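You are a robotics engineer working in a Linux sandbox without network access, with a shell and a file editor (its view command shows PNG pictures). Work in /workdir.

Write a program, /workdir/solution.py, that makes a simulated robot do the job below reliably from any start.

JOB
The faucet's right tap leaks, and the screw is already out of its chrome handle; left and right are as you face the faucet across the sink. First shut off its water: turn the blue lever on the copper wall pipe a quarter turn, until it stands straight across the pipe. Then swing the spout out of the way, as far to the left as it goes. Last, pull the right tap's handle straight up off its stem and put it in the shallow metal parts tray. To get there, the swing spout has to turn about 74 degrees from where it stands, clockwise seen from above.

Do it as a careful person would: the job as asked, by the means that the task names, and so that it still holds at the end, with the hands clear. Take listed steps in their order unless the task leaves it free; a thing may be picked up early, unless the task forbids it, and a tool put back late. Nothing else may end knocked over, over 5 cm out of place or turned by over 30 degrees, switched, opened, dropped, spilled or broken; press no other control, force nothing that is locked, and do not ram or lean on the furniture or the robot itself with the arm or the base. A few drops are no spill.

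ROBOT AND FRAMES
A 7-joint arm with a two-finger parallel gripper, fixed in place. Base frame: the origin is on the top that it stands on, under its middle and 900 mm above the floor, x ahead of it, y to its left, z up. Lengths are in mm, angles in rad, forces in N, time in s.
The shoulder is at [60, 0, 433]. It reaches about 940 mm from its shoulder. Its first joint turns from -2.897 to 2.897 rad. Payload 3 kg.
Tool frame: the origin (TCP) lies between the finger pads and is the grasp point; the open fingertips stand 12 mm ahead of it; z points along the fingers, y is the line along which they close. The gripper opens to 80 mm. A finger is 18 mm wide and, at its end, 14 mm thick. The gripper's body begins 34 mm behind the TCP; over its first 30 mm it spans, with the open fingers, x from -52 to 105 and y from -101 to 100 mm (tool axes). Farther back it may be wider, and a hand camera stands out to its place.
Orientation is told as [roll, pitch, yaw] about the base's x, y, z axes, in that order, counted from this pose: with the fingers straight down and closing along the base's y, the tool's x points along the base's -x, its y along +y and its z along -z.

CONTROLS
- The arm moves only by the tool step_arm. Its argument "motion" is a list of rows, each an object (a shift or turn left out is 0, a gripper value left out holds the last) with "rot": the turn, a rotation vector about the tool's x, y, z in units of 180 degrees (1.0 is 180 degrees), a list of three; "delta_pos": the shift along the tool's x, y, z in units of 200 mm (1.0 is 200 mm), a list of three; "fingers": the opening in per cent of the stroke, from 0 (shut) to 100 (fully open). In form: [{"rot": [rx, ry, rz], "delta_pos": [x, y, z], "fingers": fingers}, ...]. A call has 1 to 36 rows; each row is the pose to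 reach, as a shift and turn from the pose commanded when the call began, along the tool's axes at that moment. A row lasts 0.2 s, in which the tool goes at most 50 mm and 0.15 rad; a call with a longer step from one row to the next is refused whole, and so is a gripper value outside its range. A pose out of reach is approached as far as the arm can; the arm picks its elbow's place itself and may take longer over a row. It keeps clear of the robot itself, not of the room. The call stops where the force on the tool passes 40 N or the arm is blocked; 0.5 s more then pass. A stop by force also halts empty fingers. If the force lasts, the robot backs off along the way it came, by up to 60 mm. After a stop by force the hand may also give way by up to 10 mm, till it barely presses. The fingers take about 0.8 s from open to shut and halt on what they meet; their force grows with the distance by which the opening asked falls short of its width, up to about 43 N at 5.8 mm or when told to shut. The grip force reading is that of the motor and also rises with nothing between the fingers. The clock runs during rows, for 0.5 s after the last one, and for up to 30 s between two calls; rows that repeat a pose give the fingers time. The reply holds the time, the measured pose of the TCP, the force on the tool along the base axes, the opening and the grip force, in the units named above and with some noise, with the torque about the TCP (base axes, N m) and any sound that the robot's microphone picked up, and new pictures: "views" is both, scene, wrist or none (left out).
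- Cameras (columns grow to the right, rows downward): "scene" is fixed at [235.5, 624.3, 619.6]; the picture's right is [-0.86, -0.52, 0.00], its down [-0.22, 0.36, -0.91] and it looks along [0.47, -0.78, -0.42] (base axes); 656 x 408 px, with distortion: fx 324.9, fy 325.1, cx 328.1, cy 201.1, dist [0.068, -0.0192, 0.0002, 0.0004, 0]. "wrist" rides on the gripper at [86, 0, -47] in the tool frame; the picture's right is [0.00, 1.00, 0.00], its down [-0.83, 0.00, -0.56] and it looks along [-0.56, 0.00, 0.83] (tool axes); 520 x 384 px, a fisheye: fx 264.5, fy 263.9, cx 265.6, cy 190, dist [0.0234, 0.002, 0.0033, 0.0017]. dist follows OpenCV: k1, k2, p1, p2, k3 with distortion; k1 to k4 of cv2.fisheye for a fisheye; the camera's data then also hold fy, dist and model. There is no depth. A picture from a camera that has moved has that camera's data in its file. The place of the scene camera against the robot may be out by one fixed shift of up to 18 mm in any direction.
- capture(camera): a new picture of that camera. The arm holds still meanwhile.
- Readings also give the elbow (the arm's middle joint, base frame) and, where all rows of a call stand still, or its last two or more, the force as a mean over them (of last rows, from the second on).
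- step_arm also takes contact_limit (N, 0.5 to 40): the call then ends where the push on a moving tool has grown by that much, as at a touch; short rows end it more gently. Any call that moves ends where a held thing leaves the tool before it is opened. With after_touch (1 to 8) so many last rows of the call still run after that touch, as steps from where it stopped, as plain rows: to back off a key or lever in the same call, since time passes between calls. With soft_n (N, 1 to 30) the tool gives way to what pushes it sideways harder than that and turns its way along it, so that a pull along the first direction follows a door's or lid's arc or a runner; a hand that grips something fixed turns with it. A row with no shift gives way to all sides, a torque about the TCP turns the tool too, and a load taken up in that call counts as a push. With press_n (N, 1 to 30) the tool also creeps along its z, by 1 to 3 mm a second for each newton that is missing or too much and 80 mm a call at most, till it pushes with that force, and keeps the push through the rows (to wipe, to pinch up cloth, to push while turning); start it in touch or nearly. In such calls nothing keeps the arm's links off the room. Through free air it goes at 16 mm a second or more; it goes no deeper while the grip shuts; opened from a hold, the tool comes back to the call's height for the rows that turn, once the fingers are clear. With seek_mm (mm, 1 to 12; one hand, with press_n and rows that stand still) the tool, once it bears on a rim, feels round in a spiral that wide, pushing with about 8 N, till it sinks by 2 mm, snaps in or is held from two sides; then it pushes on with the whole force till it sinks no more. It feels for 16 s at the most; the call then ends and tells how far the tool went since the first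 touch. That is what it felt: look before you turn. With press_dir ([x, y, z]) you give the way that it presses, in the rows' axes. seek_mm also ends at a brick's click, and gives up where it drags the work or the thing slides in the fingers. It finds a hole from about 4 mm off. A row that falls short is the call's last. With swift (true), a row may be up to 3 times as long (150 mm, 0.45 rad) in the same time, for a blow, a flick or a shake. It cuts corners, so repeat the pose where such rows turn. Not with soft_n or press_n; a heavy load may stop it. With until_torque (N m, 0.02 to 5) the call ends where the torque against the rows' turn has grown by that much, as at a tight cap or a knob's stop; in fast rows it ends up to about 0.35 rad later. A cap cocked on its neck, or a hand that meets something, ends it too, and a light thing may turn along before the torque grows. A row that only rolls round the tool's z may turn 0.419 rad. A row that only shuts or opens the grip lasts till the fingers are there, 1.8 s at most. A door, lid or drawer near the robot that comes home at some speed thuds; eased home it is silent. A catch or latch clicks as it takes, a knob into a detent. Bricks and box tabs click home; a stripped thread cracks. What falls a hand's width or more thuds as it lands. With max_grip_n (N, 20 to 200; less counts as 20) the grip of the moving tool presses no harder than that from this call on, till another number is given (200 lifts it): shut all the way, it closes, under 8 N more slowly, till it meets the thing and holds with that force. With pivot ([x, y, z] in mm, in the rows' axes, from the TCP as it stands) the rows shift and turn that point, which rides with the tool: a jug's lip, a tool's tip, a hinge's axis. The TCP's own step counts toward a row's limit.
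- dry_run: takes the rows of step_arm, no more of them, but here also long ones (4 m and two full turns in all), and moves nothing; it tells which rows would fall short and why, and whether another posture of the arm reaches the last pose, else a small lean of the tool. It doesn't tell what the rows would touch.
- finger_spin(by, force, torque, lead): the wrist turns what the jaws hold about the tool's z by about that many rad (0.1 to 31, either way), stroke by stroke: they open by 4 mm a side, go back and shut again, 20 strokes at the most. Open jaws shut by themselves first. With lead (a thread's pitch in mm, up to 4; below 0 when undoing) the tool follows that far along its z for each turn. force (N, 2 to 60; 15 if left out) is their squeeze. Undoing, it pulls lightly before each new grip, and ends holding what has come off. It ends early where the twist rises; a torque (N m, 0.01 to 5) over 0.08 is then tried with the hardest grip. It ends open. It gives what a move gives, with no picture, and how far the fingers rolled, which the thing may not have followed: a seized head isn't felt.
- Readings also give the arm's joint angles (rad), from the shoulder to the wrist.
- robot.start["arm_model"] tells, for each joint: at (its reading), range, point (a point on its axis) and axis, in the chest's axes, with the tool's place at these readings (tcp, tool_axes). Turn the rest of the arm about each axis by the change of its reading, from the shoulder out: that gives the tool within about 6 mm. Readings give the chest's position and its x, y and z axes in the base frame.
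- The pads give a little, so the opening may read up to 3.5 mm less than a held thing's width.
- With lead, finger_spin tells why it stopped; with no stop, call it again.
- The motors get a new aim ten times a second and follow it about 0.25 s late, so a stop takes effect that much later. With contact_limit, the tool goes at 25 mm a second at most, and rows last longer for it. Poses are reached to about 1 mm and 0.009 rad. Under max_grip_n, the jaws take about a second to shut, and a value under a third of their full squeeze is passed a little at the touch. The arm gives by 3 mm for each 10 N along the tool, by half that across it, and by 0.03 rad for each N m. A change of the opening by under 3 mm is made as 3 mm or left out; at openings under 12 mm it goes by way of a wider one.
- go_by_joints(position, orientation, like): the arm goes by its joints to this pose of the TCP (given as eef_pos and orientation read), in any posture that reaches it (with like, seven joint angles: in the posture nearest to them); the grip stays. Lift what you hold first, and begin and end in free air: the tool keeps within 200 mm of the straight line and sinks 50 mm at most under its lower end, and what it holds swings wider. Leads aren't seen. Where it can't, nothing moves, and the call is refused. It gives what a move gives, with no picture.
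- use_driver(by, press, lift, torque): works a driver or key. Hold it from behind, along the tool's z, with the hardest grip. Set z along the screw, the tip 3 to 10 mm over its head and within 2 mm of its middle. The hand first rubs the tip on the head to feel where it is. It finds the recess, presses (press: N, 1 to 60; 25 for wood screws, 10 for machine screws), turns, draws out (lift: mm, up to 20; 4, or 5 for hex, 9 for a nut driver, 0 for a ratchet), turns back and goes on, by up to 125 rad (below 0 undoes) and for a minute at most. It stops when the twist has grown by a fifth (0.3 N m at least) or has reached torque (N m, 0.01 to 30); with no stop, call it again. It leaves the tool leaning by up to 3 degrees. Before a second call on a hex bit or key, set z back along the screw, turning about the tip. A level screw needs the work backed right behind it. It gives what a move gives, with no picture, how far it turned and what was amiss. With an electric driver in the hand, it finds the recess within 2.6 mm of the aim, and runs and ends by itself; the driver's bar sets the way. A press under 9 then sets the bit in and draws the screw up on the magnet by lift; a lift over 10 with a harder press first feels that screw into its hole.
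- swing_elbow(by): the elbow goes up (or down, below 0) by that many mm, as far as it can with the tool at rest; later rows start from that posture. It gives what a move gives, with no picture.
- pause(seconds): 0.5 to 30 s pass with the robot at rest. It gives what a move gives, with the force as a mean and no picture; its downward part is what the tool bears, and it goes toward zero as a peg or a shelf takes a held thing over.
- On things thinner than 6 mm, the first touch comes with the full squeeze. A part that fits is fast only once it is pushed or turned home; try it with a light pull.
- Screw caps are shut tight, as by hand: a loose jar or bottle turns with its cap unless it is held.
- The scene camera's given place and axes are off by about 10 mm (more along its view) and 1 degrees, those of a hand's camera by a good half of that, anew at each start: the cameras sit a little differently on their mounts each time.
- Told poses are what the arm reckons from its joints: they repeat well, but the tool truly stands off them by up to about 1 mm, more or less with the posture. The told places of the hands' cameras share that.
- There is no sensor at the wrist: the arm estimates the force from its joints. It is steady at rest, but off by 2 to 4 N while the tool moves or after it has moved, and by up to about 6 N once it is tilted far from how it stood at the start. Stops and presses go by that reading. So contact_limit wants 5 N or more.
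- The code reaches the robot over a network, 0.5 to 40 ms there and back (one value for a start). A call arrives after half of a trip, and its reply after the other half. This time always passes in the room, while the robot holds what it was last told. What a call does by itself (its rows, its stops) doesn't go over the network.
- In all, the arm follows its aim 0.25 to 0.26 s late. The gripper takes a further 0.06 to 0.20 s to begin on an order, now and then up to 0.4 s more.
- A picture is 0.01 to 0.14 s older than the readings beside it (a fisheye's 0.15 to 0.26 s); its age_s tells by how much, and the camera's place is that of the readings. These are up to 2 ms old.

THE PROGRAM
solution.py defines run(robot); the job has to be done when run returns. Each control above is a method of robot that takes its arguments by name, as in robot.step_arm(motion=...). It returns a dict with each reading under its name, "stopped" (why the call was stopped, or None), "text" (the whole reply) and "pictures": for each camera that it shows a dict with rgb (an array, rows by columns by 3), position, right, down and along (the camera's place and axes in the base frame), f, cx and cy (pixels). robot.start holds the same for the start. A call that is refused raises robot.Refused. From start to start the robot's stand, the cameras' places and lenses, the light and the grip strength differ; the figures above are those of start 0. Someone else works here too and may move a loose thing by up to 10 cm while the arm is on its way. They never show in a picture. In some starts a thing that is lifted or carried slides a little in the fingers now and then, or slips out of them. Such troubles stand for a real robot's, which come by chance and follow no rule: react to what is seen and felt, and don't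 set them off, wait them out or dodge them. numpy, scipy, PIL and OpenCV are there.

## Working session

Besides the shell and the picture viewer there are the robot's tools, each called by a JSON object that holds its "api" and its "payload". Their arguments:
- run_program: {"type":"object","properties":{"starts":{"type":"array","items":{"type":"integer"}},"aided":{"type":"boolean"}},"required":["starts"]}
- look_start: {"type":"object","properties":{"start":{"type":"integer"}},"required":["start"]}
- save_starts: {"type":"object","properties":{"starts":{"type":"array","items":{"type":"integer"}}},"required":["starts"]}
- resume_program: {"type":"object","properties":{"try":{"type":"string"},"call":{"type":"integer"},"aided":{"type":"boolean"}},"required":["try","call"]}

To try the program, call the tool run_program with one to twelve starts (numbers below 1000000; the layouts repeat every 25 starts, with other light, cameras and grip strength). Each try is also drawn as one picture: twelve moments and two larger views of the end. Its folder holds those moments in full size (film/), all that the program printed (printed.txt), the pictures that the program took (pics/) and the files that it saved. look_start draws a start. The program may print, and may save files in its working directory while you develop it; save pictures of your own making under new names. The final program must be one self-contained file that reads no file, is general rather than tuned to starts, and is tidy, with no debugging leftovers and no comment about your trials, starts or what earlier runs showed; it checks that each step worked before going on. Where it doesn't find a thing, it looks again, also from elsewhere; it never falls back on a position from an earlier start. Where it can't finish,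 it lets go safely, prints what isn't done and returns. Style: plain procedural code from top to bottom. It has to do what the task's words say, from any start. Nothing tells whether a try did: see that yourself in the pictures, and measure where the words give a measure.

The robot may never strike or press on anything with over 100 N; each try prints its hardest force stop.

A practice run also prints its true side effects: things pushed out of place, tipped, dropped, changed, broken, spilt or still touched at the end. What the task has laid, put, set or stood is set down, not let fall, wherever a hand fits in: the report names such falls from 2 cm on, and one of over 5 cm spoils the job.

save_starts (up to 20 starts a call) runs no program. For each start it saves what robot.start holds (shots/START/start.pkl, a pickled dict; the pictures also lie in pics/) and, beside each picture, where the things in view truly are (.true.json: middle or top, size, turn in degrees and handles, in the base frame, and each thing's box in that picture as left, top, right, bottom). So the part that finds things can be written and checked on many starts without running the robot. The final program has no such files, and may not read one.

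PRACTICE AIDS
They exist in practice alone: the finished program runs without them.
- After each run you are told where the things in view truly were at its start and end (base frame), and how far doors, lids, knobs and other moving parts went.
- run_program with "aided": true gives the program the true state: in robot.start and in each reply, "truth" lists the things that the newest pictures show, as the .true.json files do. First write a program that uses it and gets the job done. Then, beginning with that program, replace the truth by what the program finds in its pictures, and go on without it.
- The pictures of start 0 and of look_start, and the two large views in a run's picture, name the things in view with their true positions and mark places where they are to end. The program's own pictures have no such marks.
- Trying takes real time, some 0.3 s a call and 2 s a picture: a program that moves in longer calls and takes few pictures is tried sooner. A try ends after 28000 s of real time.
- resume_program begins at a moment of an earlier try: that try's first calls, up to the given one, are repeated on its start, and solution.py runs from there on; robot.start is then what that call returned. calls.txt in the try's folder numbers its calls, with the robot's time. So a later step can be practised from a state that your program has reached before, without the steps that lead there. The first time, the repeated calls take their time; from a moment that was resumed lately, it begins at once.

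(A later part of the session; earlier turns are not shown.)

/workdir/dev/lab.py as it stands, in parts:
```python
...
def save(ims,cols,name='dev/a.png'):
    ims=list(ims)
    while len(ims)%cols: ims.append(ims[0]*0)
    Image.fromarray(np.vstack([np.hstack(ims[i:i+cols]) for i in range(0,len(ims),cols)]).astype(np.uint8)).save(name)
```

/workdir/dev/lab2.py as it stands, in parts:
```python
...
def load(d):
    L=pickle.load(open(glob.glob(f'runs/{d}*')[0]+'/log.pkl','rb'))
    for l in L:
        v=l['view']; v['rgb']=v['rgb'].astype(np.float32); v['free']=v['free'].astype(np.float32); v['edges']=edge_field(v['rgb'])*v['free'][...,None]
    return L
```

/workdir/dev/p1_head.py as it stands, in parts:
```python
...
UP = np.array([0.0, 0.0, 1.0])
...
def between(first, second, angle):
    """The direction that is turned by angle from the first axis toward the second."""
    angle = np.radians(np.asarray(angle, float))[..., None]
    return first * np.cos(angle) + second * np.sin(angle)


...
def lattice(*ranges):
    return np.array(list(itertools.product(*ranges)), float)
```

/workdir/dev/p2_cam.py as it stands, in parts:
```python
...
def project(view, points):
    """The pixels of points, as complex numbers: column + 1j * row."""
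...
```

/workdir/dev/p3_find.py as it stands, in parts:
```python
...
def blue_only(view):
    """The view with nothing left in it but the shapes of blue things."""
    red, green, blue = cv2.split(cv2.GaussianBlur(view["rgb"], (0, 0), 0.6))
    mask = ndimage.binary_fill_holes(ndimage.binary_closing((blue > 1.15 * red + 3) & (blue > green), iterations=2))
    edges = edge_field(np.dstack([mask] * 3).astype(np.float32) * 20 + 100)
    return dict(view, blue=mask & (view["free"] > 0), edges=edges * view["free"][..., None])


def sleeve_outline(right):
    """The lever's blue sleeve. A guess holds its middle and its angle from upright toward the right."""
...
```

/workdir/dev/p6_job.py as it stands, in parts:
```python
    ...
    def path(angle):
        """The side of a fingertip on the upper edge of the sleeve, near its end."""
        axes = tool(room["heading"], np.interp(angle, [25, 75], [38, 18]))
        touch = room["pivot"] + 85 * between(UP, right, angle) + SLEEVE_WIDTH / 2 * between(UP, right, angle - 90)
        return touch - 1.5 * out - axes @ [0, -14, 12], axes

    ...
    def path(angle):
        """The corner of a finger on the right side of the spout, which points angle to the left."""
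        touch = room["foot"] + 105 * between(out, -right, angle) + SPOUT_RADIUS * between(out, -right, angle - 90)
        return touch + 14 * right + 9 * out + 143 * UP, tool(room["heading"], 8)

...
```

```bash
cd /workdir && cut -c1-250 runs/020_start117/detail.txt; cat runs/020_start114/calls.txt; ls runs/020_start114 runs/020_start114/*
```

```text
FIT sleeve 7 [707.9 250.5 290.7] [0.] 0.56 abs [707.9 250.5 290.7] cpu 0.5
FIT faucet 7 [283.3 636.7   0. ] [17.5] 0.51 abs [283.3 636.7   0. ] cpu 3.7
FIT tray 7 [530.6 205.9   0. ] [134.8] 0.86 abs [530.6 205.9   0. ] cpu 0.6
ROOM {'wall': array([[ 0.7, -0.7,  0. ],
       [-0.7, -0.7, -0. ],
       [ 0. ,  0. ,  1. ]]), 'heading': np.float64(44.5), 'pivot': array([707.9, 250.5, 227.7]), 'foot': array([283.3, 636.7,   0. ]), 'spout': np.float64(17.52), 'tray': array([530.6, 205.9,   0. , 134.8])} [ 2.9 -6.2 -0.1 -0.3]
move 1 {} to [582.6 886.2 520. ] at [583.  886.5 520.1] t 27.3 F [-0.8, -1.8, 2.4] 79.9 0.0 True  q 
move 11 {} to [528.1  22.9 372.7] at [527.7  23.1 372.2] t 33.8 F [-3.6, -0.1, 1.3] 79.9 0.2 True  q 
look 0 measure_lever 
move 8 {} to [658.1  22.9 372.7] at [657.5  22.  372.4] t 36.0 F [-4.0, 0.8, 0.5] 79.9 0.0 True  q 
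look 1 measure_lever 
FIT sleeve 2 [575.3 -40.8 290.2] [0.] 0.47 abs [715.7 255.  290.2] cpu 0.2
move 5 {} to [539.6  35.1 369.3] at [540.   35.3 369.1] t 37.9 F [-4.3, 2.0, 3.6] 79.9 0.0 True  q 
grip 0 0.0 18.5 [-2.0, -0.2, 2.4]
move 1 {'contact_limit': 8} to [539.6 -34.9 319.3] at [539.8 -35.5 318.3] t 43.2 F [-3.9, 0.9, 1.5] 0.0 18.0 True  q 
move 18 {} to [645.5 -38.6 253. ] at [642.6 -42.3 260.9] t 47.3 F [-3.4, 8.6, 15.9] 0.0 18.4 True  q 
move 1 {} to [645.7 -38.6 251.9] at [642.7 -42.1 260.5] t 48.0 F [-2.7, 8.7, 16.8] 0.0 17.7 True  q 
move 1 {} to [645.9 -38.6 250.7] at [643.4 -42.2 259.1] t 48.7 F [-1.7, 8.6, 15.4] 0.0 17.7 True  q 
move 1 {} to [646.  -38.6 249.5] at [643.8 -42.2 258. ] t 49.5 F [-4.9, 7.7, 16.6] 0.0 17.7 True  q 
move 1 {} to [646.2 -38.6 248.3] at [644.  -42.4 256.9] t 50.2 F [-4.0, 6.4, 16.5] 0.0 18.7 True  q 
move 1 {} to [646.3 -38.6 247.1] at [644.1 -42.4 256.6] t 50.9 F [-1.8, 6.3, 17.2] 0.0 18.3 True  q 
move 1 {} to [646.4 -38.6 245.9] at [644.7 -42.3 255.6] t 51.6 F [-1.4, 5.6, 17.0] 0.0 17.9 True  q 
move 1 {} to [646.5 -38.6 244.7] at [645.1 -42.5 254.6] t 52.3 F [-1.2, 5.7, 17.4] 0.0 18.3 True  q 
move 1 {} to [646.6 -38.6 243.6] at [645.4 -42.4 253.4] t 53.1 F [-1.4, 4.7, 16.0] 0.0 17.8 True  q 
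move 1 {} to [646.6 -38.6 242.4] at [645.6 -42.4 252.4] t 53.8 F [-1.1, 6.3, 17.5] 0.0 18.3 True  q 
move 1 {} to [646.7 -38.6 241.2] at [645.7 -42.4 252.1] t 54.5 F [1.1, 6.1, 17.9] 0.0 18.2 True  q 
move 1 {} to [646.7 -38.6 240. ] at [646.1 -42.5 250.7] t 55.2 F [2.1, 7.2, 18.6] 0.0 18.8 True  q 
move 1 {} to [646.7 -38.6 238.8] at [646.4 -42.5 249.3] t 55.9 F [0.9, 3.6, 18.2] 0.0 18.4 True  q 
move 1 {} to [646.7 -38.6 237.6] at [646.5 -42.8 248.3] t 56.7 F [1.5, 2.1, 17.9] 0.0 18.5 True  q 
move 1 {} to [646.7 -38.6 236.4] at [647.1 -42.7 247.1] t 57.4 F [1.9, 2.8, 17.8] 0.0 18.2 True  q 
move 1 {} to [646.7 -38.6 235.2] at [647.1 -42.8 245.9] t 58.1 F [2.4, 2.9, 18.2] 0.0 18.0 True  q 
move 1 {} to [646.6 -38.6 234. ] at [647.4 -42.7 244.7] t 58.8 F [3.1, 3.8, 18.7] 0.0 18.2 True  q 
move 1 {} to [646.5 -38.6 232.8] at [647.5 -42.8 243.9] t 59.5 F [5.2, 3.2, 19.3] 0.0 17.8 True  q 
move 1 {} to [646.4 -38.6 231.6] at [647.6 -42.7 243.4] t 60.3 F [4.7, 3.1, 18.7] 0.0 18.5 True  q 
move 1 {} to [646.3 -38.6 230.5] at [647.8 -42.8 241.7] t 61.0 F [5.6, 3.9, 19.4] 0.0 18.3 True  q 
move 1 {} to [646.2 -38.6 229.3] at [647.8 -43.  241.1] t 61.7 F [4.1, 3.5, 18.7] 0.0 17.5 True  q 
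move 1 {} to [646.1 -38.6 228.1] at [648.  -42.8 240.2] t 62.4 F [7.3, 4.4, 17.5] 0.0 18.2 True  q 
move 1 {} to [645.9 -38.6 226.9] at [648.3 -42.8 238.9] t 63.1 F [7.4, 4.5, 16.7] 0.0 18.3 True  q 
move 1 {} to [645.7 -38.6 225.7] at [648.  -43.  238.2] t 63.9 F [7.5, 3.6, 16.2] 0.0 18.3 True  q 
move 1 {} to [645.6 -38.6 224.5] at [648.5 -42.9 237.4] t 64.6 F [10.3, 4.5, 17.3] 0.0 18.1 True  q 
move 1 {} to [645.3 -38.6 223.4] at [648.5 -42.9 237. ] t 65.3 F [9.9, 4.5, 19.9] 0.0 18.4 True  q 
move 1 {} to [645.1 -38.6 222.2] at [648.5 -43.  236.7] t 66.0 F [10.0, 2.8, 21.9] 0.0 18.7 True  q 
move 1 {} to [644.9 -38.6 221. ] at [648.5 -43.  236.7] t 66.8 F [9.2, 2.8, 22.9] 0.0 17.9 True  q 
move 1 {} to [645.9 -38.6 250.1] at [645.2 -39.3 249.9] t 67.7 F [2.6, 4.9, -1.8] 0.0 18.1 True  q 
move 1 {} to [645.2  30.7 299.9] at [645.5 -37.4 255.8] t 68.6 F [0.7, 0.8, 2.9] 0.0 0.2 False stopped in row 2: the force on the tool passed its limit at 41 N (the readings a q [-0.271, 0.756, 0.606, 1.686, -0.405, 0.553, -0.328]
grip 80 79.9 0.0 [-1.0, -0.2, 3.1]
move 7 {} to [530.3  14.2 372.2] at [529.2  13.4 372.8] t 71.9 F [-2.6, 1.4, 3.0] 79.9 0.1 True  q 
look 2 measure_lever 
move 8 {} to [660.3  14.2 372.2] at [660.1  14.8 370.8] t 74.1 F [-2.9, -0.2, 0.8] 79.9 0.1 True  q 
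look 3 measure_lever 
FIT sleeve 2 [626.1 -44.  220.2] [86.3] 0.41 abs [753.6 221.  220.2] cpu 0.2
move 8 {} to [530.3  74.2 432.2] at [530.2  73.3 433.3] t 77.4 F [-1.5, 0.8, 3.4] 79.9 0.1 True  q 
look 4 measure_lever 
move 8 {} to [660.3  74.2 432.2] at [660.   75.2 431.4] t 80.4 F [-1.3, 1.2, 0.9] 79.9 0.1 True  q 
look 5 measure_lever 
FIT sleeve 2 [629.4 -26.1 234.4] [88.5] 0.48 abs [743.1 206.  234.4] cpu 0.2
move 6 {} to [643.3  31.4 312.5] at [643.1  30.7 312.5] t 82.5 F [-2.2, -0.1, 1.9] 79.9 0.0 True  q 
grip 0 0.0 18.3 [-2.9, -0.4, 2.4]
move 1 {'contact_limit': 8} to [643.3 -38.6 262.5] at [642.9 -38.4 262.2] t 87.8 F [-1.3, 0.2, 2.6] 0.0 18.5 True  q 
move 18 {} to [645.5 -38.6 253. ] at [645.3 -38.6 253.4] t 92.0 F [-1.5, 0.4, 3.7] 0.0 18.8 True  q 
move 1 {} to [645.7 -38.6 251.9] at [645.8 -38.8 252.6] t 92.7 F [2.0, 1.0, 3.4] 0.0 18.7 True  q 
move 1 {} to [645.9 -38.6 250.7] at [645.9 -38.9 252.3] t 93.4 F [0.8, 1.3, 5.4] 0.0 18.6 True  q 
move 1 {} to [646.  -38.6 249.5] at [646.  -39.1 251.3] t 94.1 F [-0.1, 1.9, 4.9] 0.0 18.3 True  q 
move 1 {} to [646.2 -38.6 248.3] at [646.2 -39.6 250.5] t 94.8 F [0.6, 0.9, 4.6] 0.0 18.9 True  q 
move 1 {} to [646.3 -38.6 247.1] at [646.3 -39.8 249.8] t 95.6 F [0.9, 1.2, 4.7] 0.0 18.6 True  q 
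move 1 {} to [646.4 -38.6 245.9] at [646.4 -39.9 249.3] t 96.3 F [1.1, 2.4, 5.2] 0.0 17.9 True  q 
move 1 {} to [646.5 -38.6 244.7] at [646.4 -39.8 248.8] t 97.0 F [4.7, 1.3, 6.5] 0.0 18.3 True  q 
move 1 {} to [646.6 -38.6 243.6] at [646.7 -40.3 247.7] t 97.7 F [2.9, 3.1, 9.0] 0.0 18.2 True  q 
move 1 {} to [646.6 -38.6 242.4] at [646.9 -40.7 246.5] t 98.5 F [1.5, 3.4, 7.8] 0.0 18.7 True  q 
move 1 {} to [646.7 -38.6 241.2] at [646.9 -40.5 246.3] t 99.2 F [4.0, 4.5, 9.0] 0.0 18.3 True  q 
move 1 {} to [646.7 -38.6 240. ] at [646.7 -40.9 246. ] t 99.9 F [3.8, 4.9, 10.4] 0.0 18.3 True  q 
move 1 {} to [646.7 -38.6 238.8] at [646.7 -41.  245.1] t 100.6 F [3.7, 5.3, 10.6] 0.0 18.3 True  q 
move 1 {} to [646.7 -38.6 237.6] at [646.9 -41.4 244.3] t 101.3 F [3.5, 6.8, 11.9] 0.0 18.3 True  q 
move 1 {} to [646.7 -38.6 236.4] at [646.9 -41.6 243.5] t 102.2 F [7.0, 7.5, 12.6] 0.0 18.2 True  q 
move 1 {} to [646.7 -38.6 235.2] at [647.1 -41.8 242.6] t 102.9 F [5.5, 6.3, 11.9] 0.0 18.2 True  q 
move 1 {} to [646.6 -38.6 234. ] at [647.  -41.8 242.5] t 103.6 F [6.5, 7.6, 12.7] 0.0 18.7 True  q 
move 1 {} to [646.5 -38.6 232.8] at [646.8 -42.1 242. ] t 104.3 F [6.1, 8.2, 13.4] 0.0 18.6 True  q 
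move 1 {} to [646.4 -38.6 231.6] at [646.7 -42.3 240.5] t 105.0 F [6.8, 8.3, 13.6] 0.0 18.3 True  q 
move 1 {} to [646.3 -38.6 230.5] at [646.7 -42.9 239.6] t 105.8 F [7.3, 8.0, 14.0] 0.0 18.0 True  q 
move 1 {} to [646.2 -38.6 229.3] at [646.7 -42.9 239.2] t 106.5 F [7.9, 9.1, 15.3] 0.0 18.4 True  q 
move 1 {} to [646.1 -38.6 228.1] at [646.7 -42.9 238.8] t 107.2 F [7.2, 8.2, 17.6] 0.0 18.4 True  q 
move 1 {} to [645.9 -38.6 226.9] at [646.7 -42.9 238.8] t 107.9 F [9.9, 7.9, 17.3] 0.0 18.0 True  q 
move 1 {} to [645.7 -38.6 225.7] at [646.7 -42.9 238.1] t 108.6 F [9.5, 7.8, 18.6] 0.0 18.2 True  q 
move 1 {} to [645.6 -38.6 224.5] at [646.8 -43.1 237.4] t 109.3 F [8.7, 7.0, 19.2] 0.0 19.2 True  q 
move 1 {} to [645.3 -38.6 223.4] at [646.8 -43.1 237.1] t 110.1 F [8.5, 6.9, 20.4] 0.0 18.5 True  q 
move 1 {} to [645.1 -38.6 222.2] at [646.8 -43.  236.9] t 110.8 F [10.6, 7.2, 22.1] 0.0 18.5 True  q 
move 1 {} to [644.9 -38.6 221. ] at [646.8 -43.  236.9] t 111.5 F [9.5, 7.0, 23.9] 0.0 18.5 True  q 
move 1 {} to [645.8 -38.6 250.8] at [644.8 -39.4 249. ] t 112.4 F [5.4, 5.1, -0.4] 0.0 18.3 True  q 
move 1 {} to [644.8  30.6 299. ] at [644.3 -37.8 254.8] t 113.3 F [2.5, 1.4, 3.4] 0.0 0.0 False stopped in row 2: the force on the tool passed its limit at 50 N (the readings a q [-0.368, 0.813, 0.726, 1.679, -0.564, 0.578, -0.232]
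grip 80 79.6 0.1 [-1.9, -0.5, 0.9]
move 7 {} to [530.3  14.2 372.2] at [530.2  14.1 372.5] t 118.0 F [-2.0, 1.0, 1.0] 79.9 0.1 True  q 
look 6 measure_lever 
move 8 {} to [660.3  14.2 372.2] at [660.8  12.9 372.4] t 120.5 F [-1.6, -0.4, 1.8] 79.9 0.0 True  q 
look 7 measure_lever 
FIT sleeve 2 [640.  -41.5 221.2] [88.9] 0.45 abs [761.6 209.3 221.2] cpu 0.1
move 5 {} to [643.5  31.4 312. ] at [642.9  31.5 311.8] t 122.4 F [-1.7, 0.1, 2.0] 79.9 0.1 True  q 
grip 0 0.0 19.2 [-1.8, 0.1, 2.1]
move 1 {'contact_limit': 8} to [643.5 -38.6 262. ] at [643.3 -38.5 261.3] t 128.0 F [-2.4, -1.0, 2.2] 0.0 19.0 True  q 
move 18 {} to [645.5 -38.6 253. ] at [644.6 -38.5 253.2] t 132.2 F [-0.9, 1.5, 2.3] 0.0 19.5 True  q 
move 1 {} to [645.7 -38.6 251.9] at [644.7 -38.5 253. ] t 132.9 F [-0.8, 1.7, 3.3] 0.0 19.8 True  q 
move 1 {} to [645.9 -38.6 250.7] at [644.8 -38.8 252.3] t 133.6 F [-0.1, 2.7, 4.2] 0.0 19.5 True  q 
move 1 {} to [646.  -38.6 249.5] at [644.9 -39.3 251.2] t 134.3 F [0.5, 2.4, 2.9] 0.0 19.2 True  q 
move 1 {} to [646.2 -38.6 248.3] at [644.9 -39.5 250.5] t 135.0 F [-0.1, 1.3, 3.3] 0.0 19.4 True  q 
move 1 {} to [646.3 -38.6 247.1] at [645.2 -39.7 249.7] t 135.8 F [-0.5, 2.9, 5.8] 0.0 19.2 True  q 
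move 1 {} to [646.4 -38.6 245.9] at [645.3 -40.2 248.7] t 136.5 F [0.0, 3.4, 5.6] 0.0 19.2 True  q 
move 1 {} to [646.5 -38.6 244.7] at [645.5 -40.2 248.4] t 137.2 F [1.3, 2.7, 6.4] 0.0 19.4 True  q 
move 1 {} to [646.6 -38.6 243.6] at [645.6 -40.6 247.2] t 137.9 F [1.7, 3.6, 7.9] 0.0 19.9 True  q 
move 1 {} to [646.6 -38.6 242.4] at [645.5 -40.5 247.1] t 138.6 F [3.9, 4.5, 9.5] 0.0 19.4 True  q 
move 1 {} to [646.7 -38.6 241.2] at [645.7 -40.5 246.5] t 139.4 F [3.2, 4.3, 9.8] 0.0 19.1 True  q 
move 1 {} to [646.7 -38.6 240. ] at [645.7 -40.9 245.3] t 140.1 F [3.0, 4.3, 9.9] 0.0 20.1 True  q 
move 1 {} to [646.7 -38.6 238.8] at [645.7 -41.4 244.5] t 140.8 F [3.7, 3.9, 9.8] 0.0 19.1 True  q 
move 1 {} to [646.7 -38.6 237.6] at [645.7 -41.4 244.4] t 141.5 F [4.0, 5.1, 11.7] 0.0 19.4 True  q 
move 1 {} to [646.7 -38.6 236.4] at [645.7 -41.4 244.3] t 142.2 F [3.1, 4.6, 13.4] 0.0 19.6 True  q 
move 1 {} to [646.7 -38.6 235.2] at [645.7 -41.9 242.8] t 143.0 F [5.3, 7.2, 13.4] 0.0 19.3 True  q 
move 1 {} to [646.6 -38.6 234. ] at [645.6 -42.4 241.2] t 143.7 F [6.8, 7.4, 15.4] 0.0 19.5 True  q 
move 1 {} to [646.5 -38.6 232.8] at [645.6 -42.4 241.1] t 144.4 F [8.4, 6.9, 16.0] 0.0 19.4 True  q 
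move 1 {} to [646.4 -38.6 231.6] at [645.7 -42.2 240.4] t 145.1 F [8.4, 7.9, 15.5] 0.0 18.9 True  q 
move 1 {} to [646.3 -38.6 230.5] at [645.6 -42.4 240.1] t 145.8 F [8.0, 8.0, 17.2] 0.0 19.7 True  q 
move 1 {} to [646.2 -38.6 229.3] at [645.4 -42.9 238.9] t 146.6 F [8.2, 9.8, 16.7] 0.0 19.1 True  q 
move 1 {} to [646.1 -38.6 228.1] at [645.3 -43.  238.5] t 147.3 F [6.7, 8.8, 18.0] 0.0 19.4 True  q 
move 1 {} to [645.9 -38.6 226.9] at [645.4 -42.7 238.2] t 148.0 F [8.5, 8.5, 19.2] 0.0 18.9 True  q 
move 1 {} to [645.7 -38.6 225.7] at [645.5 -42.8 237.2] t 148.7 F [11.4, 6.6, 18.4] 0.0 19.2 True  q 
move 1 {} to [645.6 -38.6 224.5] at [645.6 -42.8 236.8] t 149.4 F [10.4, 6.8, 20.0] 0.0 19.6 True  q 
move 1 {} to [645.3 -38.6 223.4] at [645.6 -42.9 236.7] t 150.2 F [9.6, 6.8, 22.5] 0.0 19.0 True  q 
move 1 {} to [645.1 -38.6 222.2] at [645.6 -42.9 236.7] t 150.9 F [13.0, 6.9, 23.4] 0.0 19.5 True  q 
move 1 {} to [644.9 -38.6 221. ] at [645.6 -42.9 236.7] t 151.6 F [11.5, 6.3, 25.8] 0.0 19.4 True  q 
move 1 {} to [645.9 -38.6 250.3] at [643.8 -40.  248.7] t 152.5 F [4.5, 7.6, -4.5] 0.0 19.4 True  q 
move 1 {} to [643.8  30.  298.7] at [643.7  31.8 298.6] t 154.2 F [-0.7, -0.3, 1.6] 0.0 19.7 True  q 
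grip 80 79.6 0.1 [-0.5, -1.3, 2.1]
move 6 {} to [530.3  14.2 372.2] at [529.5  16.3 373.3] t 158.4 F [-3.2, -0.3, 1.0] 79.6 0.0 True  q 
look 8 measure_lever 
move 8 {} to [660.3  14.2 372.2] at [660.8  13.4 372.3] t 160.6 F [-3.2, -0.5, 0.0] 79.6 0.0 True  q 
look 9 measure_lever 
FIT sleeve 2 [625.9 -43.2 219.7] [87.] 0.47 abs [752.8 220.5 219.7] cpu 0.2
runs/020_start114/detail.txt
runs/020_start114/film.png
runs/020_start114/log.pkl
runs/020_start114/printed.txt
runs/020_start114/solution.py

runs/020_start114:
detail.txt
film
film.png
log.pkl
pics
printed.txt
solution.py

runs/020_start114/film:
00_0s.png
01_0s.png
02_0s.png
03_0s.png
04_0s.png
05_0s.png
06_0s.png
07_0s.png
08_0s.png
09_0s.png
10_0s.png
11_0s.png

runs/020_start114/pics:
000_scene.json
000_scene.png
000_wrist.json
000_wrist.pngcat: runs/020_start114/calls.txt: No such file or directory
```

{"api": "save_starts", "payload": {"starts": [114]}}

```text
shots/114: start.pkl, pics/000_scene.true.json, pics/000_wrist.true.json
```

View /workdir/runs/020_start117/film.png

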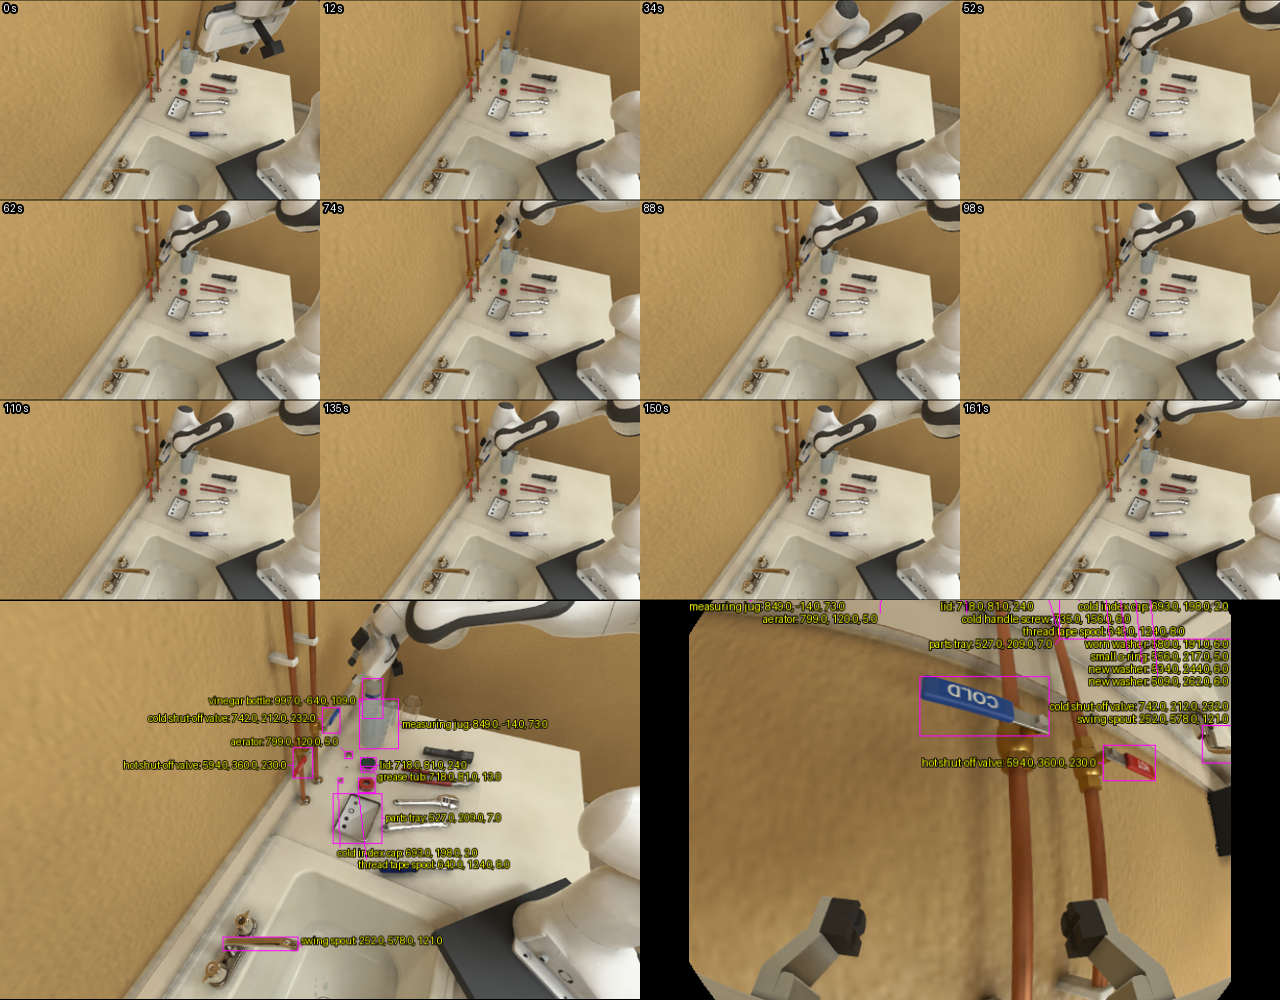

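```bash
cd /workdir && cat dev/lab2.py; for d in runs/019* runs/020*; do echo $d; grep -E "^FIT sleeve" $d/detail.txt | cut -c1-110; grep -oE "\} \[.*\]$" $d/detail.txt; done; python3 -c "
import pickle
s=pickle.load(open('shots/114/start.pkl','rb'))
print({k:v for k,v in s.items() if k not in ('pictures','text','arm_model')})
print(s['arm_model'])
"
```

```text
import sys, glob, pickle, time, os
from PIL import Image
for f in sorted(glob.glob('dev/p[1-6]_*.py')): exec(compile(open(f).read(),f,'exec'))
np.set_printoptions(precision=1,suppress=True,linewidth=170)
exec("def draw"+open('dev/lab.py').read().split("def draw")[1])
def load(d):
    L=pickle.load(open(glob.glob(f'runs/{d}*')[0]+'/log.pkl','rb'))
    for l in L:
        v=l['view']; v['rgb']=v['rgb'].astype(np.float32); v['free']=v['free'].astype(np.float32); v['edges']=edge_field(v['rgb'])*v['free'][...,None]
    return L
runs/019_start109
FIT sleeve 7 [ 287.3 -601.7  286.8] [0.] 0.65 abs [ 287.3 -601.7  286.8] cpu 0.5
FIT sleeve 2 [569.4 -25.4 293. ] [0.4] 0.61 abs [ 286.3 -596.4  293. ] cpu 0.2
FIT sleeve 2 [641.9 -38.8 218.7] [90.] 0.59 abs [ 244.6 -657.2  218.7] cpu 0.2
} [ -2.8   0.6 -14.2  -0. ]
runs/019_start110
FIT sleeve 7 [567.6 394.  291.4] [0.] 0.73 abs [567.6 394.  291.4] cpu 0.6
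FIT sleeve 2 [567.1 -24.5 294.6] [0.4] 0.53 abs [561.6 394.  294.6] cpu 0.2
FIT sleeve 2 [625.  -43.6 214.7] [90.4] 0.56 abs [616.1 366.5 214.7] cpu 0.1
} [ 3.7 -1.  -8.5 -0.5]
runs/020_start111
FIT sleeve 7 [706.5 253.8 291.6] [0.] 0.66 abs [706.5 253.8 291.6] cpu 0.5
FIT sleeve 2 [566.6 -22.2 293.8] [0.] 0.60 abs [702.7 253.3 293.8] cpu 0.1
FIT sleeve 2 [629.9 -34.7 217.6] [89.2] 0.57 abs [756.6 217.9 217.6] cpu 0.2
} [ 4.4  4.1  7.2 -0.2]
runs/020_start112
FIT sleeve 7 [ 673.1 -119.9  294. ] [0.] 0.75 abs [ 673.1 -119.9  294. ] cpu 0.5
FIT sleeve 2 [568.3 -24.3 293.5] [-0.4] 0.65 abs [ 672.4 -118.2  293.5] cpu 0.2
FIT sleeve 2 [630.9 -24.8 230. ] [89.6] 0.46 abs [ 672.9 -180.8  230. ] cpu 0.2
} [-3.6  3.9 -5.9  0.1]
runs/020_start113
FIT sleeve 7 [700.  249.4 295.2] [0.] 0.66 abs [700.  249.4 295.2] cpu 0.5
FIT sleeve 2 [570.7 -25.4 291.7] [-0.8] 0.54 abs [702.3 250.9 291.7] cpu 0.1
FIT sleeve 2 [633.7 -38.2 215. ] [88.9] 0.57 abs [755.9 215.5 215. ] cpu 0.1
} [ 0.6  5.2 15.1 -0.7]
runs/020_start114
runs/020_start115
FIT sleeve 7 [701.9 244.7 293.4] [0.] 0.64 abs [701.9 244.7 293.4] cpu 0.5
FIT sleeve 2 [562.3 -25.  292.2] [0.] 0.58 abs [703.1 251.9 292.2] cpu 0.2
FIT sleeve 2 [636.3 -36.  216.7] [91.5] 0.48 abs [763.2 207.3 216.7] cpu 0.2
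} [ 4.  -2.5 -1.3  0.1]
runs/020_start116
FIT sleeve 7 [557.6 389.3 294.5] [0.] 0.79 abs [557.6 389.3 294.5] cpu 0.4
FIT sleeve 2 [564.  -31.5 293.5] [0.6] 0.69 abs [559.  391.8 293.5] cpu 0.2
FIT sleeve 2 [626.6 -33.3 228.5] [90.] 0.64 abs [604.6 348.8 228.5] cpu 0.2
} [  4.4  -1.  -13.3   1. ]
runs/020_start117
FIT sleeve 7 [707.9 250.5 290.7] [0.] 0.56 abs [707.9 250.5 290.7] cpu 0.5
FIT sleeve 2 [575.3 -40.8 290.2] [0.] 0.47 abs [715.7 255.  290.2] cpu 0.2
FIT sleeve 2 [626.1 -44.  220.2] [86.3] 0.41 abs [753.6 221.  220.2] cpu 0.2
FIT sleeve 2 [629.4 -26.1 234.4] [88.5] 0.48 abs [743.1 206.  234.4] cpu 0.2
FIT sleeve 2 [640.  -41.5 221.2] [88.9] 0.45 abs [761.6 209.3 221.2] cpu 0.1
FIT sleeve 2 [625.9 -43.2 219.7] [87.] 0.47 abs [752.8 220.5 219.7] cpu 0.2
} [ 2.9 -6.2 -0.1 -0.3]
runs/020_start118
FIT sleeve 7 [559.3 390.6 291.5] [0.] 0.63 abs [559.3 390.6 291.5] cpu 0.5
FIT sleeve 2 [558.9 -33.5 294. ] [-0.8] 0.66 abs [558.5 395.6 294. ] cpu 0.2
FIT sleeve 2 [623.2 -34.3 229.7] [88.5] 0.52 abs [604.6 350.7 229.7] cpu 0.2
} [-2.6 -2.3 -2.  -0.5]
{'stopped': None, 't': 0.0, 'eef_pos': [-131.2, 466.4, 474.7], 'orientation': [-0.002, -0.002, -0.001], 'force': [0.0, 0.0, 0.0], 'ft_torque': [0.0, 0.0, 0.0], 'width': 80.0, 'gripper_force': 0.1, 'joint angles': [1.354, -0.19, 0.571, 2.136, 0.11, 1.173, 1.874], 'elbow': [18.1, 17.9, 756.1], 'chest position': [0.1, 0.1, 432.9], 'chest axes': [[1.0, 0.0004, 0.0], [-0.0004, 1.0, 0.0], [0.0, 0.0, 1.0]]}
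{'at': [1.3542, -0.19111, 0.57072, 2.13576, 0.11048, 1.17216, 1.87466], 'range': [[-2.86234, 2.86234], [-1.72788, 1.72788], [-2.86234, 2.86234], [0.10472, 3.03687], [-2.86234, 2.86234], [-0.57596, 3.12414], [-3.64774, 2.07694]], 'point': [[60.0, 0.0, 0.0], [60.0, 0.0, 0.0], [47.1, -58.6, 310.3], [18.2, 17.5, 323.5], [-105.2, 382.9, 248.9], [-105.2, 382.9, 248.9], [-131.2, 466.6, 141.7]], 'axis': [[0.0, 0.0, 1.0], [-0.9766, 0.2149, 0.0], [-0.0408, -0.1855, 0.9818], [-0.9358, -0.3372, -0.1026], [-0.2738, 0.8789, -0.3907], [-0.9546, -0.2979, -0.0012], [0.0019, -0.0022, -1.0]], 'slides': [False, False, False, False, False, False, False], 'tcp': [-131.0, 466.4, 41.7], 'tool_axes': [[-1.0, 0.0013, -0.0019], [0.0013, 1.0, -0.0022], [0.0019, -0.0022, -1.0]]}
```

View /workdir/runs/020_start114/film.png

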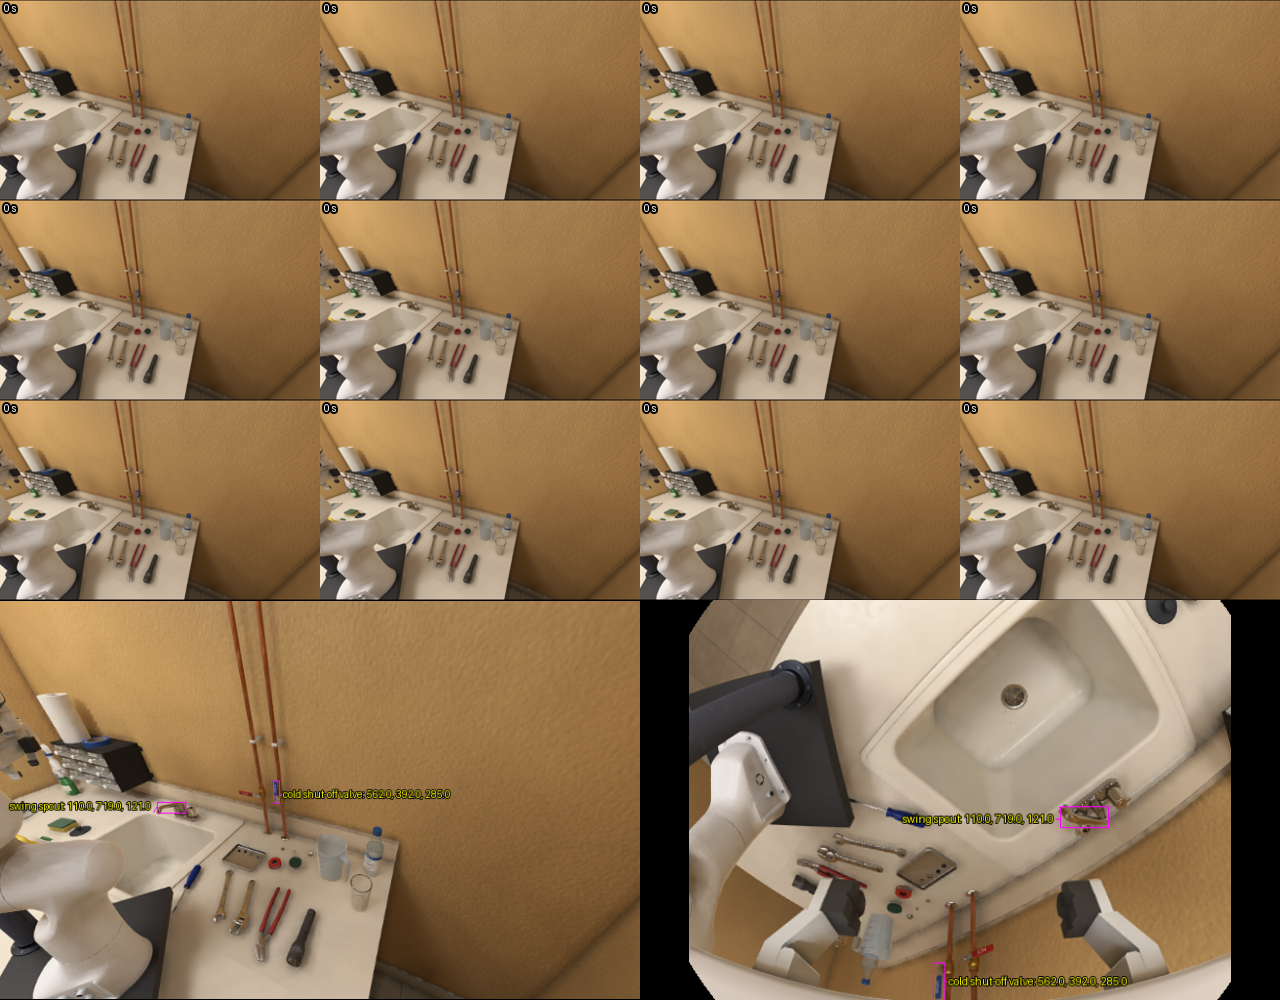

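```bash
cd /workdir && sed -n '/def draw/,$p' dev/lab.py; cat > dev/e20.py <<'E'
exec(open('dev/lab2.py').read())
L=load('020_start117')
room=L[0]['room']; right=room['wall'][0]
ims=[]
for k in (0,1,2,3):
    v=L[k]['view']; b=blue_only(v)
    im=v['rgb'].copy()
    c,_=cv2.findContours(b['blue'].astype(np.uint8),cv2.RETR_LIST,cv2.CHAIN_APPROX_NONE)
    im=cv2.resize(im,None,fx=2,fy=2,interpolation=cv2.INTER_CUBIC)
    for cc in c: cv2.polylines(im,[cc*2],True,(0,255,0),1)
    g=np.array([[703,251,293,0.]]) if k<2 else np.array([[703+44.5,251-44.5,230,88.]])
    for cur in sleeve_outline(right)(g,v['eye']):
        p=project(v,cur)[0]*2+0.5+0.5j
        cv2.polylines(im,[np.c_[p.real,p.imag].round().astype(np.int32)],False,(255,0,0),1)
    ims.append(im[:480,200:840])
Image.fromarray(np.clip(np.vstack([np.hstack(ims[:2]),np.hstack(ims[2:])]),0,255).astype(np.uint8)).save('dev/a.png')
E
python3 dev/e20.py
```

```text
def draw(view,curves,zoom=3,size=(170,130),at=None):
    px=[project(view,c[0]) for c in curves]; c=np.concatenate(px).mean() if at is None else at
    x0,y0=c.real-size[0]/2,c.imag-size[1]/2
    M=np.array([[zoom,0,-x0*zoom],[0,zoom,-y0*zoom]],float)
    im=cv2.warpAffine(view['rgb'].astype(np.uint8),M,(size[0]*zoom,size[1]*zoom),flags=cv2.INTER_CUBIC)
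    for p in px:
        for q in p: cv2.circle(im,(int(round((q.real-x0)*zoom)),int(round((q.imag-y0)*zoom))),1,(0,255,0),-1)
    return im
def save(ims,cols,name='dev/a.png'):
    ims=list(ims)
    while len(ims)%cols: ims.append(ims[0]*0)
    Image.fromarray(np.vstack([np.hstack(ims[i:i+cols]) for i in range(0,len(ims),cols)]).astype(np.uint8)).save(name)
```

View /workdir/dev/a.png

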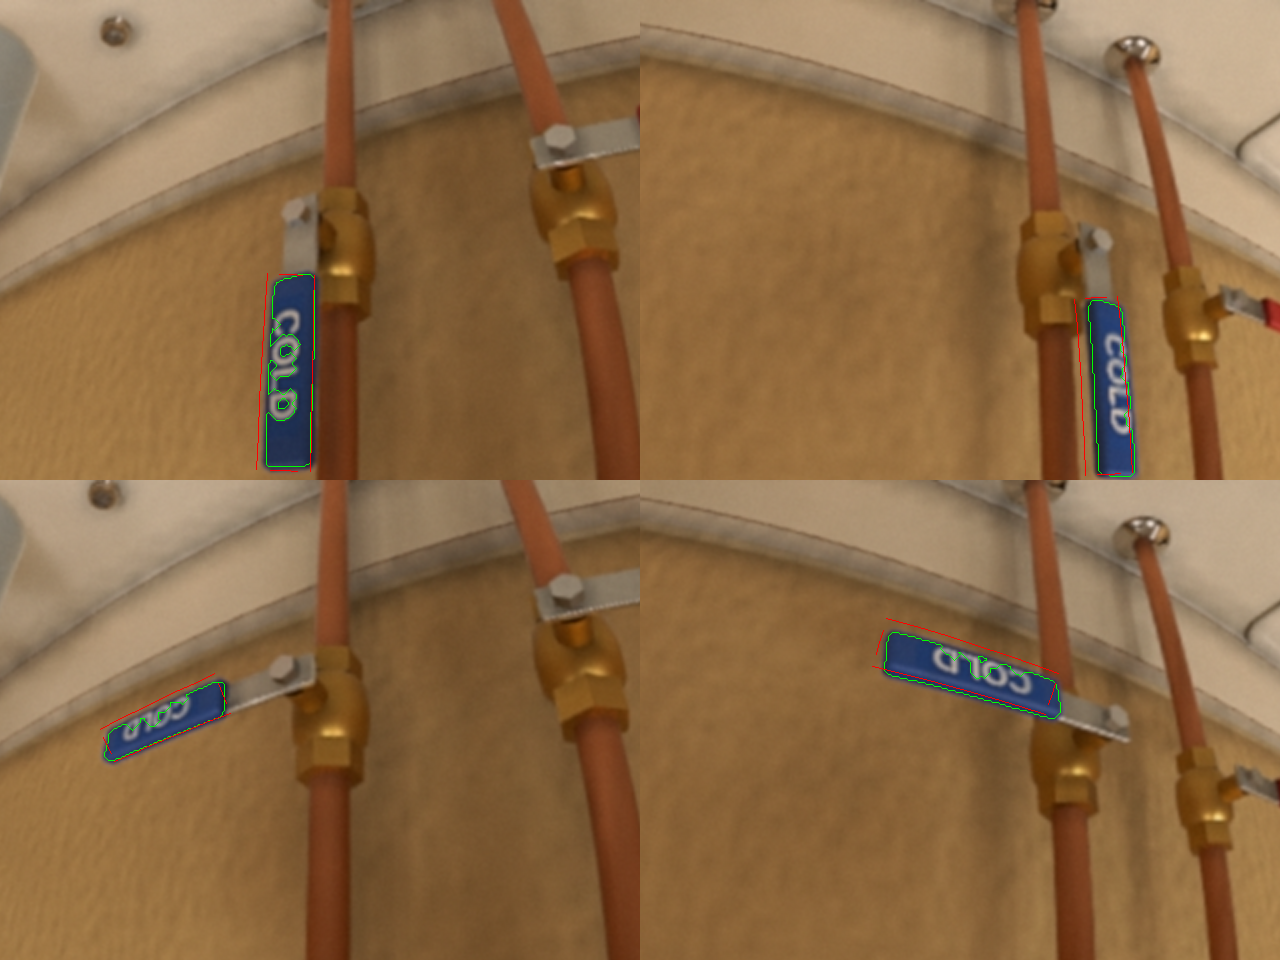

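```bash
cd /workdir && ls runs; cat > dev/e21.py <<'E'
exec(open('dev/lab2.py').read())
TRUE=np.array([[286,-597],[562,392],[703,251],[674,-120]],float)
def cases():
    out=[]
    for d in sorted(glob.glob('runs/0*')):
        if not os.path.exists(d+'/log.pkl'): continue
        try: L=load(d[5:])
        except Exception as e: continue
        try: L=[l for l in L if l.get('tag')=='measure_lever']
        except Exception: continue
        for k in range(0,len(L)-1,2):
            room=L[k]['room']; t=TRUE[np.linalg.norm(TRUE-room['pivot'][:2],axis=1).argmin()]
            out.append((d[5:],k,[L[k]['view'],L[k+1]['view']],room,np.r_[t,230],0 if k==0 else (87.9 if '117' in d else 90)))
    return out
def shape(pixels):
    m=cv2.moments(cv2.convexHull(np.c_[pixels.real,pixels.imag].astype(np.float32)))
    spread=complex(m['mu20']-m['mu02'],2*m['mu11'])/m['m00']
    return np.array([complex(m['m10'],m['m01'])/m['m00'],spread/np.sqrt(abs(spread))]),m['m00']
def blob(view,near):
    lab,n=ndimage.label(ndimage.binary_opening(blue_only(view)['blue']))
    r,c=np.nonzero(lab==np.bincount(lab[lab>0]).argmax())
    return c+1j*r
def box(g,wall,L,W,T,off):
    ax=np.array([between(UP,wall[0],g[3]),between(UP,wall[0],g[3]+90),wall[1]])
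    return g[:3]+lattice(np.linspace(off-L/2,off+L/2,5),(-W/2,W/2),(-T/2,T/2))@ax
if __name__=='__main__':
  C=cases()
  for dims in ((70,17,7,63),(70,15,5,63)):
    print(dims)
    for name,k,views,room,piv,ang in C:
        seen=[shape(blob(v,None)) for v in views]
        def mis(g):
            e=np.hstack([shape(project(v,box(g,room['wall'],*dims)))[0]-s[0] for v,s in zip(views,seen)])
            return np.r_[e.real,e.imag]
        r=least_squares(mis,np.r_[room['pivot'],45],diff_step=1e-3)
        ar=[s[1]/shape(project(v,box(r.x,room['wall'],*dims)))[1] for v,s in zip(views,seen)]
        print(name,k,room['wall']@(r.x[:3]-piv),f'{r.x[3]-ang:.1f} res {np.abs(r.fun).max():.1f}',np.round(ar,2).tolist())
E
python3 dev/e21.py
```

```text
002_start1
004_start4
005_start4
006_start0
006_start1
006_start11
006_start12
006_start16
006_start2
006_start3
007_start0
008_start5
008_start6
008_start7
008_start8
009_start10
009_start13
009_start14
009_start6
009_start8
009_start9
010_start6
011_start6
012_start100
013_start101
014_start102
015_start102
016_start102
017_start103
017_start104
017_start105
017_start106
017_start107
017_start108
018_start105
019_start109
019_start110
020_start111
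020_start112
020_start113
020_start114
020_start115
020_start116
020_start117
020_start118
(70, 17, 7, 63)
012_start100 0 [-3.3 -0.4  0.7] 0.3 res 1.8 [0.83, 0.79]
012_start100 2 [-3.1 -1.8 -0.5] -0.6 res 1.1 [0.78, 0.85]
012_start100 4 [-2.3 -1.9  0.6] -0.1 res 1.0 [0.8, 0.85]
012_start100 6 [-3.5 -4.  -1.1] -0.2 res 0.9 [0.81, 0.88]
013_start101 0 [ 0.2 -0.6  1.5] 0.0 res 1.3 [0.84, 0.8]
013_start101 2 [ 1.9 -0.7  1.9] 0.4 res 1.2 [0.82, 0.84]
014_start102 0 [-1.1 -0.1 -2.8] 0.5 res 1.7 [0.8, 0.86]
014_start102 2 [ 1.5  1.6 -2. ] -0.0 res 1.1 [0.81, 0.87]
019_start109 0 [-0.6  0.4  0.6] 0.0 res 1.5 [0.8, 0.79]
019_start109 2 [-0.3 -0.6 -0.5] -0.0 res 1.1 [0.78, 0.84]
019_start110 0 [-0.3 -1.8  1.3] -0.6 res 1.4 [0.81, 0.81]
019_start110 2 [-1.   0.4  3.2] 0.4 res 1.1 [0.74, 0.81]
020_start111 0 [-1.2 -1.   1.2] -0.4 res 1.8 [0.81, 0.84]
020_start111 2 [ 0.3 -2.3 -1.4] -0.3 res 0.8 [0.82, 0.88]
020_start112 0 [-0.9  1.6  0.5] -0.6 res 1.4 [0.82, 0.82]
020_start112 2 [-1.4  0.3  0.1] 0.3 res 1.7 [0.81, 0.87]
020_start113 0 [ 0.4  0.7 -1.1] -0.6 res 1.7 [0.8, 0.84]
020_start113 2 [ 1.2  1.  -2.1] -0.5 res 1.3 [0.79, 0.86]
020_start115 0 [-0.4 -0.6 -0.7] -0.1 res 1.1 [0.83, 0.81]
020_start115 2 [-0.7  2.2 -0.1] 0.6 res 1.0 [0.77, 0.82]
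020_start116 0 [-1.8  2.   0.1] -0.1 res 1.3 [0.83, 0.84]
020_start116 2 [-1.7  0.7 -1.3] 0.3 res 0.7 [0.81, 0.87]
020_start117 0 [-3.2  1.6  1.4] 0.2 res 2.4 [0.74, 0.76]
020_start117 2 [-2.2  0.   1. ] 0.1 res 1.3 [0.75, 0.81]
020_start117 4 [-2.5  1.2  2.7] 0.9 res 1.0 [0.71, 0.78]
020_start117 6 [-2.4  0.3  0.9] 0.5 res 1.3 [0.73, 0.81]
020_start117 8 [-3.1 -0.3 -0.2] 0.1 res 1.4 [0.73, 0.83]
020_start118 0 [-3.6  0.   0.8] -1.0 res 1.6 [0.81, 0.86]
020_start118 2 [-3.2 -0.2  0.1] -0.6 res 1.3 [0.82, 0.88]
(70, 15, 5, 63)
012_start100 0 [-3.2 -0.4  0.5] 0.3 res 1.7 [0.98, 0.95]
012_start100 2 [-3.2 -1.6 -0.4] -0.7 res 1.2 [0.95, 1.02]
012_start100 4 [-2.4 -1.8  0.7] -0.2 res 1.0 [0.97, 1.02]
012_start100 6 [-3.6 -3.8 -1. ] -0.3 res 1.0 [0.97, 1.05]
013_start101 0 [ 0.2 -0.6  1.3] 0.0 res 1.3 [0.99, 0.96]
013_start101 2 [ 1.8 -0.6  1.9] 0.3 res 1.0 [0.99, 1.01]
014_start102 0 [-1.1 -0.1 -2.9] 0.5 res 1.7 [0.95, 1.03]
014_start102 2 [ 1.5  1.7 -2.1] -0.1 res 0.9 [0.98, 1.04]
019_start109 0 [-0.6  0.3  0.4] -0.0 res 1.5 [0.95, 0.95]
019_start109 2 [-0.4 -0.5 -0.5] -0.1 res 0.9 [0.94, 1.01]
019_start110 0 [-0.4 -1.8  1.2] -0.5 res 1.4 [0.97, 0.97]
019_start110 2 [-1.1  0.5  3.2] 0.3 res 1.1 [0.89, 0.98]
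020_start111 0 [-1.2 -1.1  1. ] -0.4 res 1.8 [0.96, 1.01]
020_start111 2 [ 0.2 -2.2 -1.4] -0.4 res 0.8 [0.99, 1.06]
020_start112 0 [-0.9  1.6  0.3] -0.6 res 1.4 [0.97, 0.99]
020_start112 2 [-1.5  0.4  0.1] 0.2 res 1.7 [0.98, 1.05]
020_start113 0 [ 0.4  0.7 -1.2] -0.6 res 1.7 [0.95, 1.01]
020_start113 2 [ 1.1  1.1 -2.1] -0.6 res 1.1 [0.96, 1.03]
020_start115 0 [-0.5 -0.7 -0.9] -0.0 res 1.1 [0.98, 0.97]
020_start115 2 [-0.8  2.3 -0.1] 0.5 res 0.9 [0.93, 0.98]
020_start116 0 [-1.9  2.  -0. ] 0.0 res 1.3 [0.98, 1.01]
020_start116 2 [-1.8  0.7 -1.3] 0.2 res 0.6 [0.98, 1.05]
020_start117 0 [-3.2  1.6  1.2] 0.2 res 2.5 [0.87, 0.91]
020_start117 2 [-2.3  0.1  1. ] 0.0 res 1.1 [0.91, 0.98]
020_start117 4 [-2.6  1.3  2.7] 0.8 res 1.1 [0.86, 0.93]
020_start117 6 [-2.5  0.4  0.9] 0.4 res 1.1 [0.89, 0.97]
020_start117 8 [-3.2 -0.2 -0.2] -0.0 res 1.2 [0.89, 1.0]
020_start118 0 [-3.6 -0.   0.7] -1.0 res 1.6 [0.96, 1.03]
020_start118 2 [-3.3 -0.1  0.1] -0.7 res 1.3 [0.99, 1.05]
```

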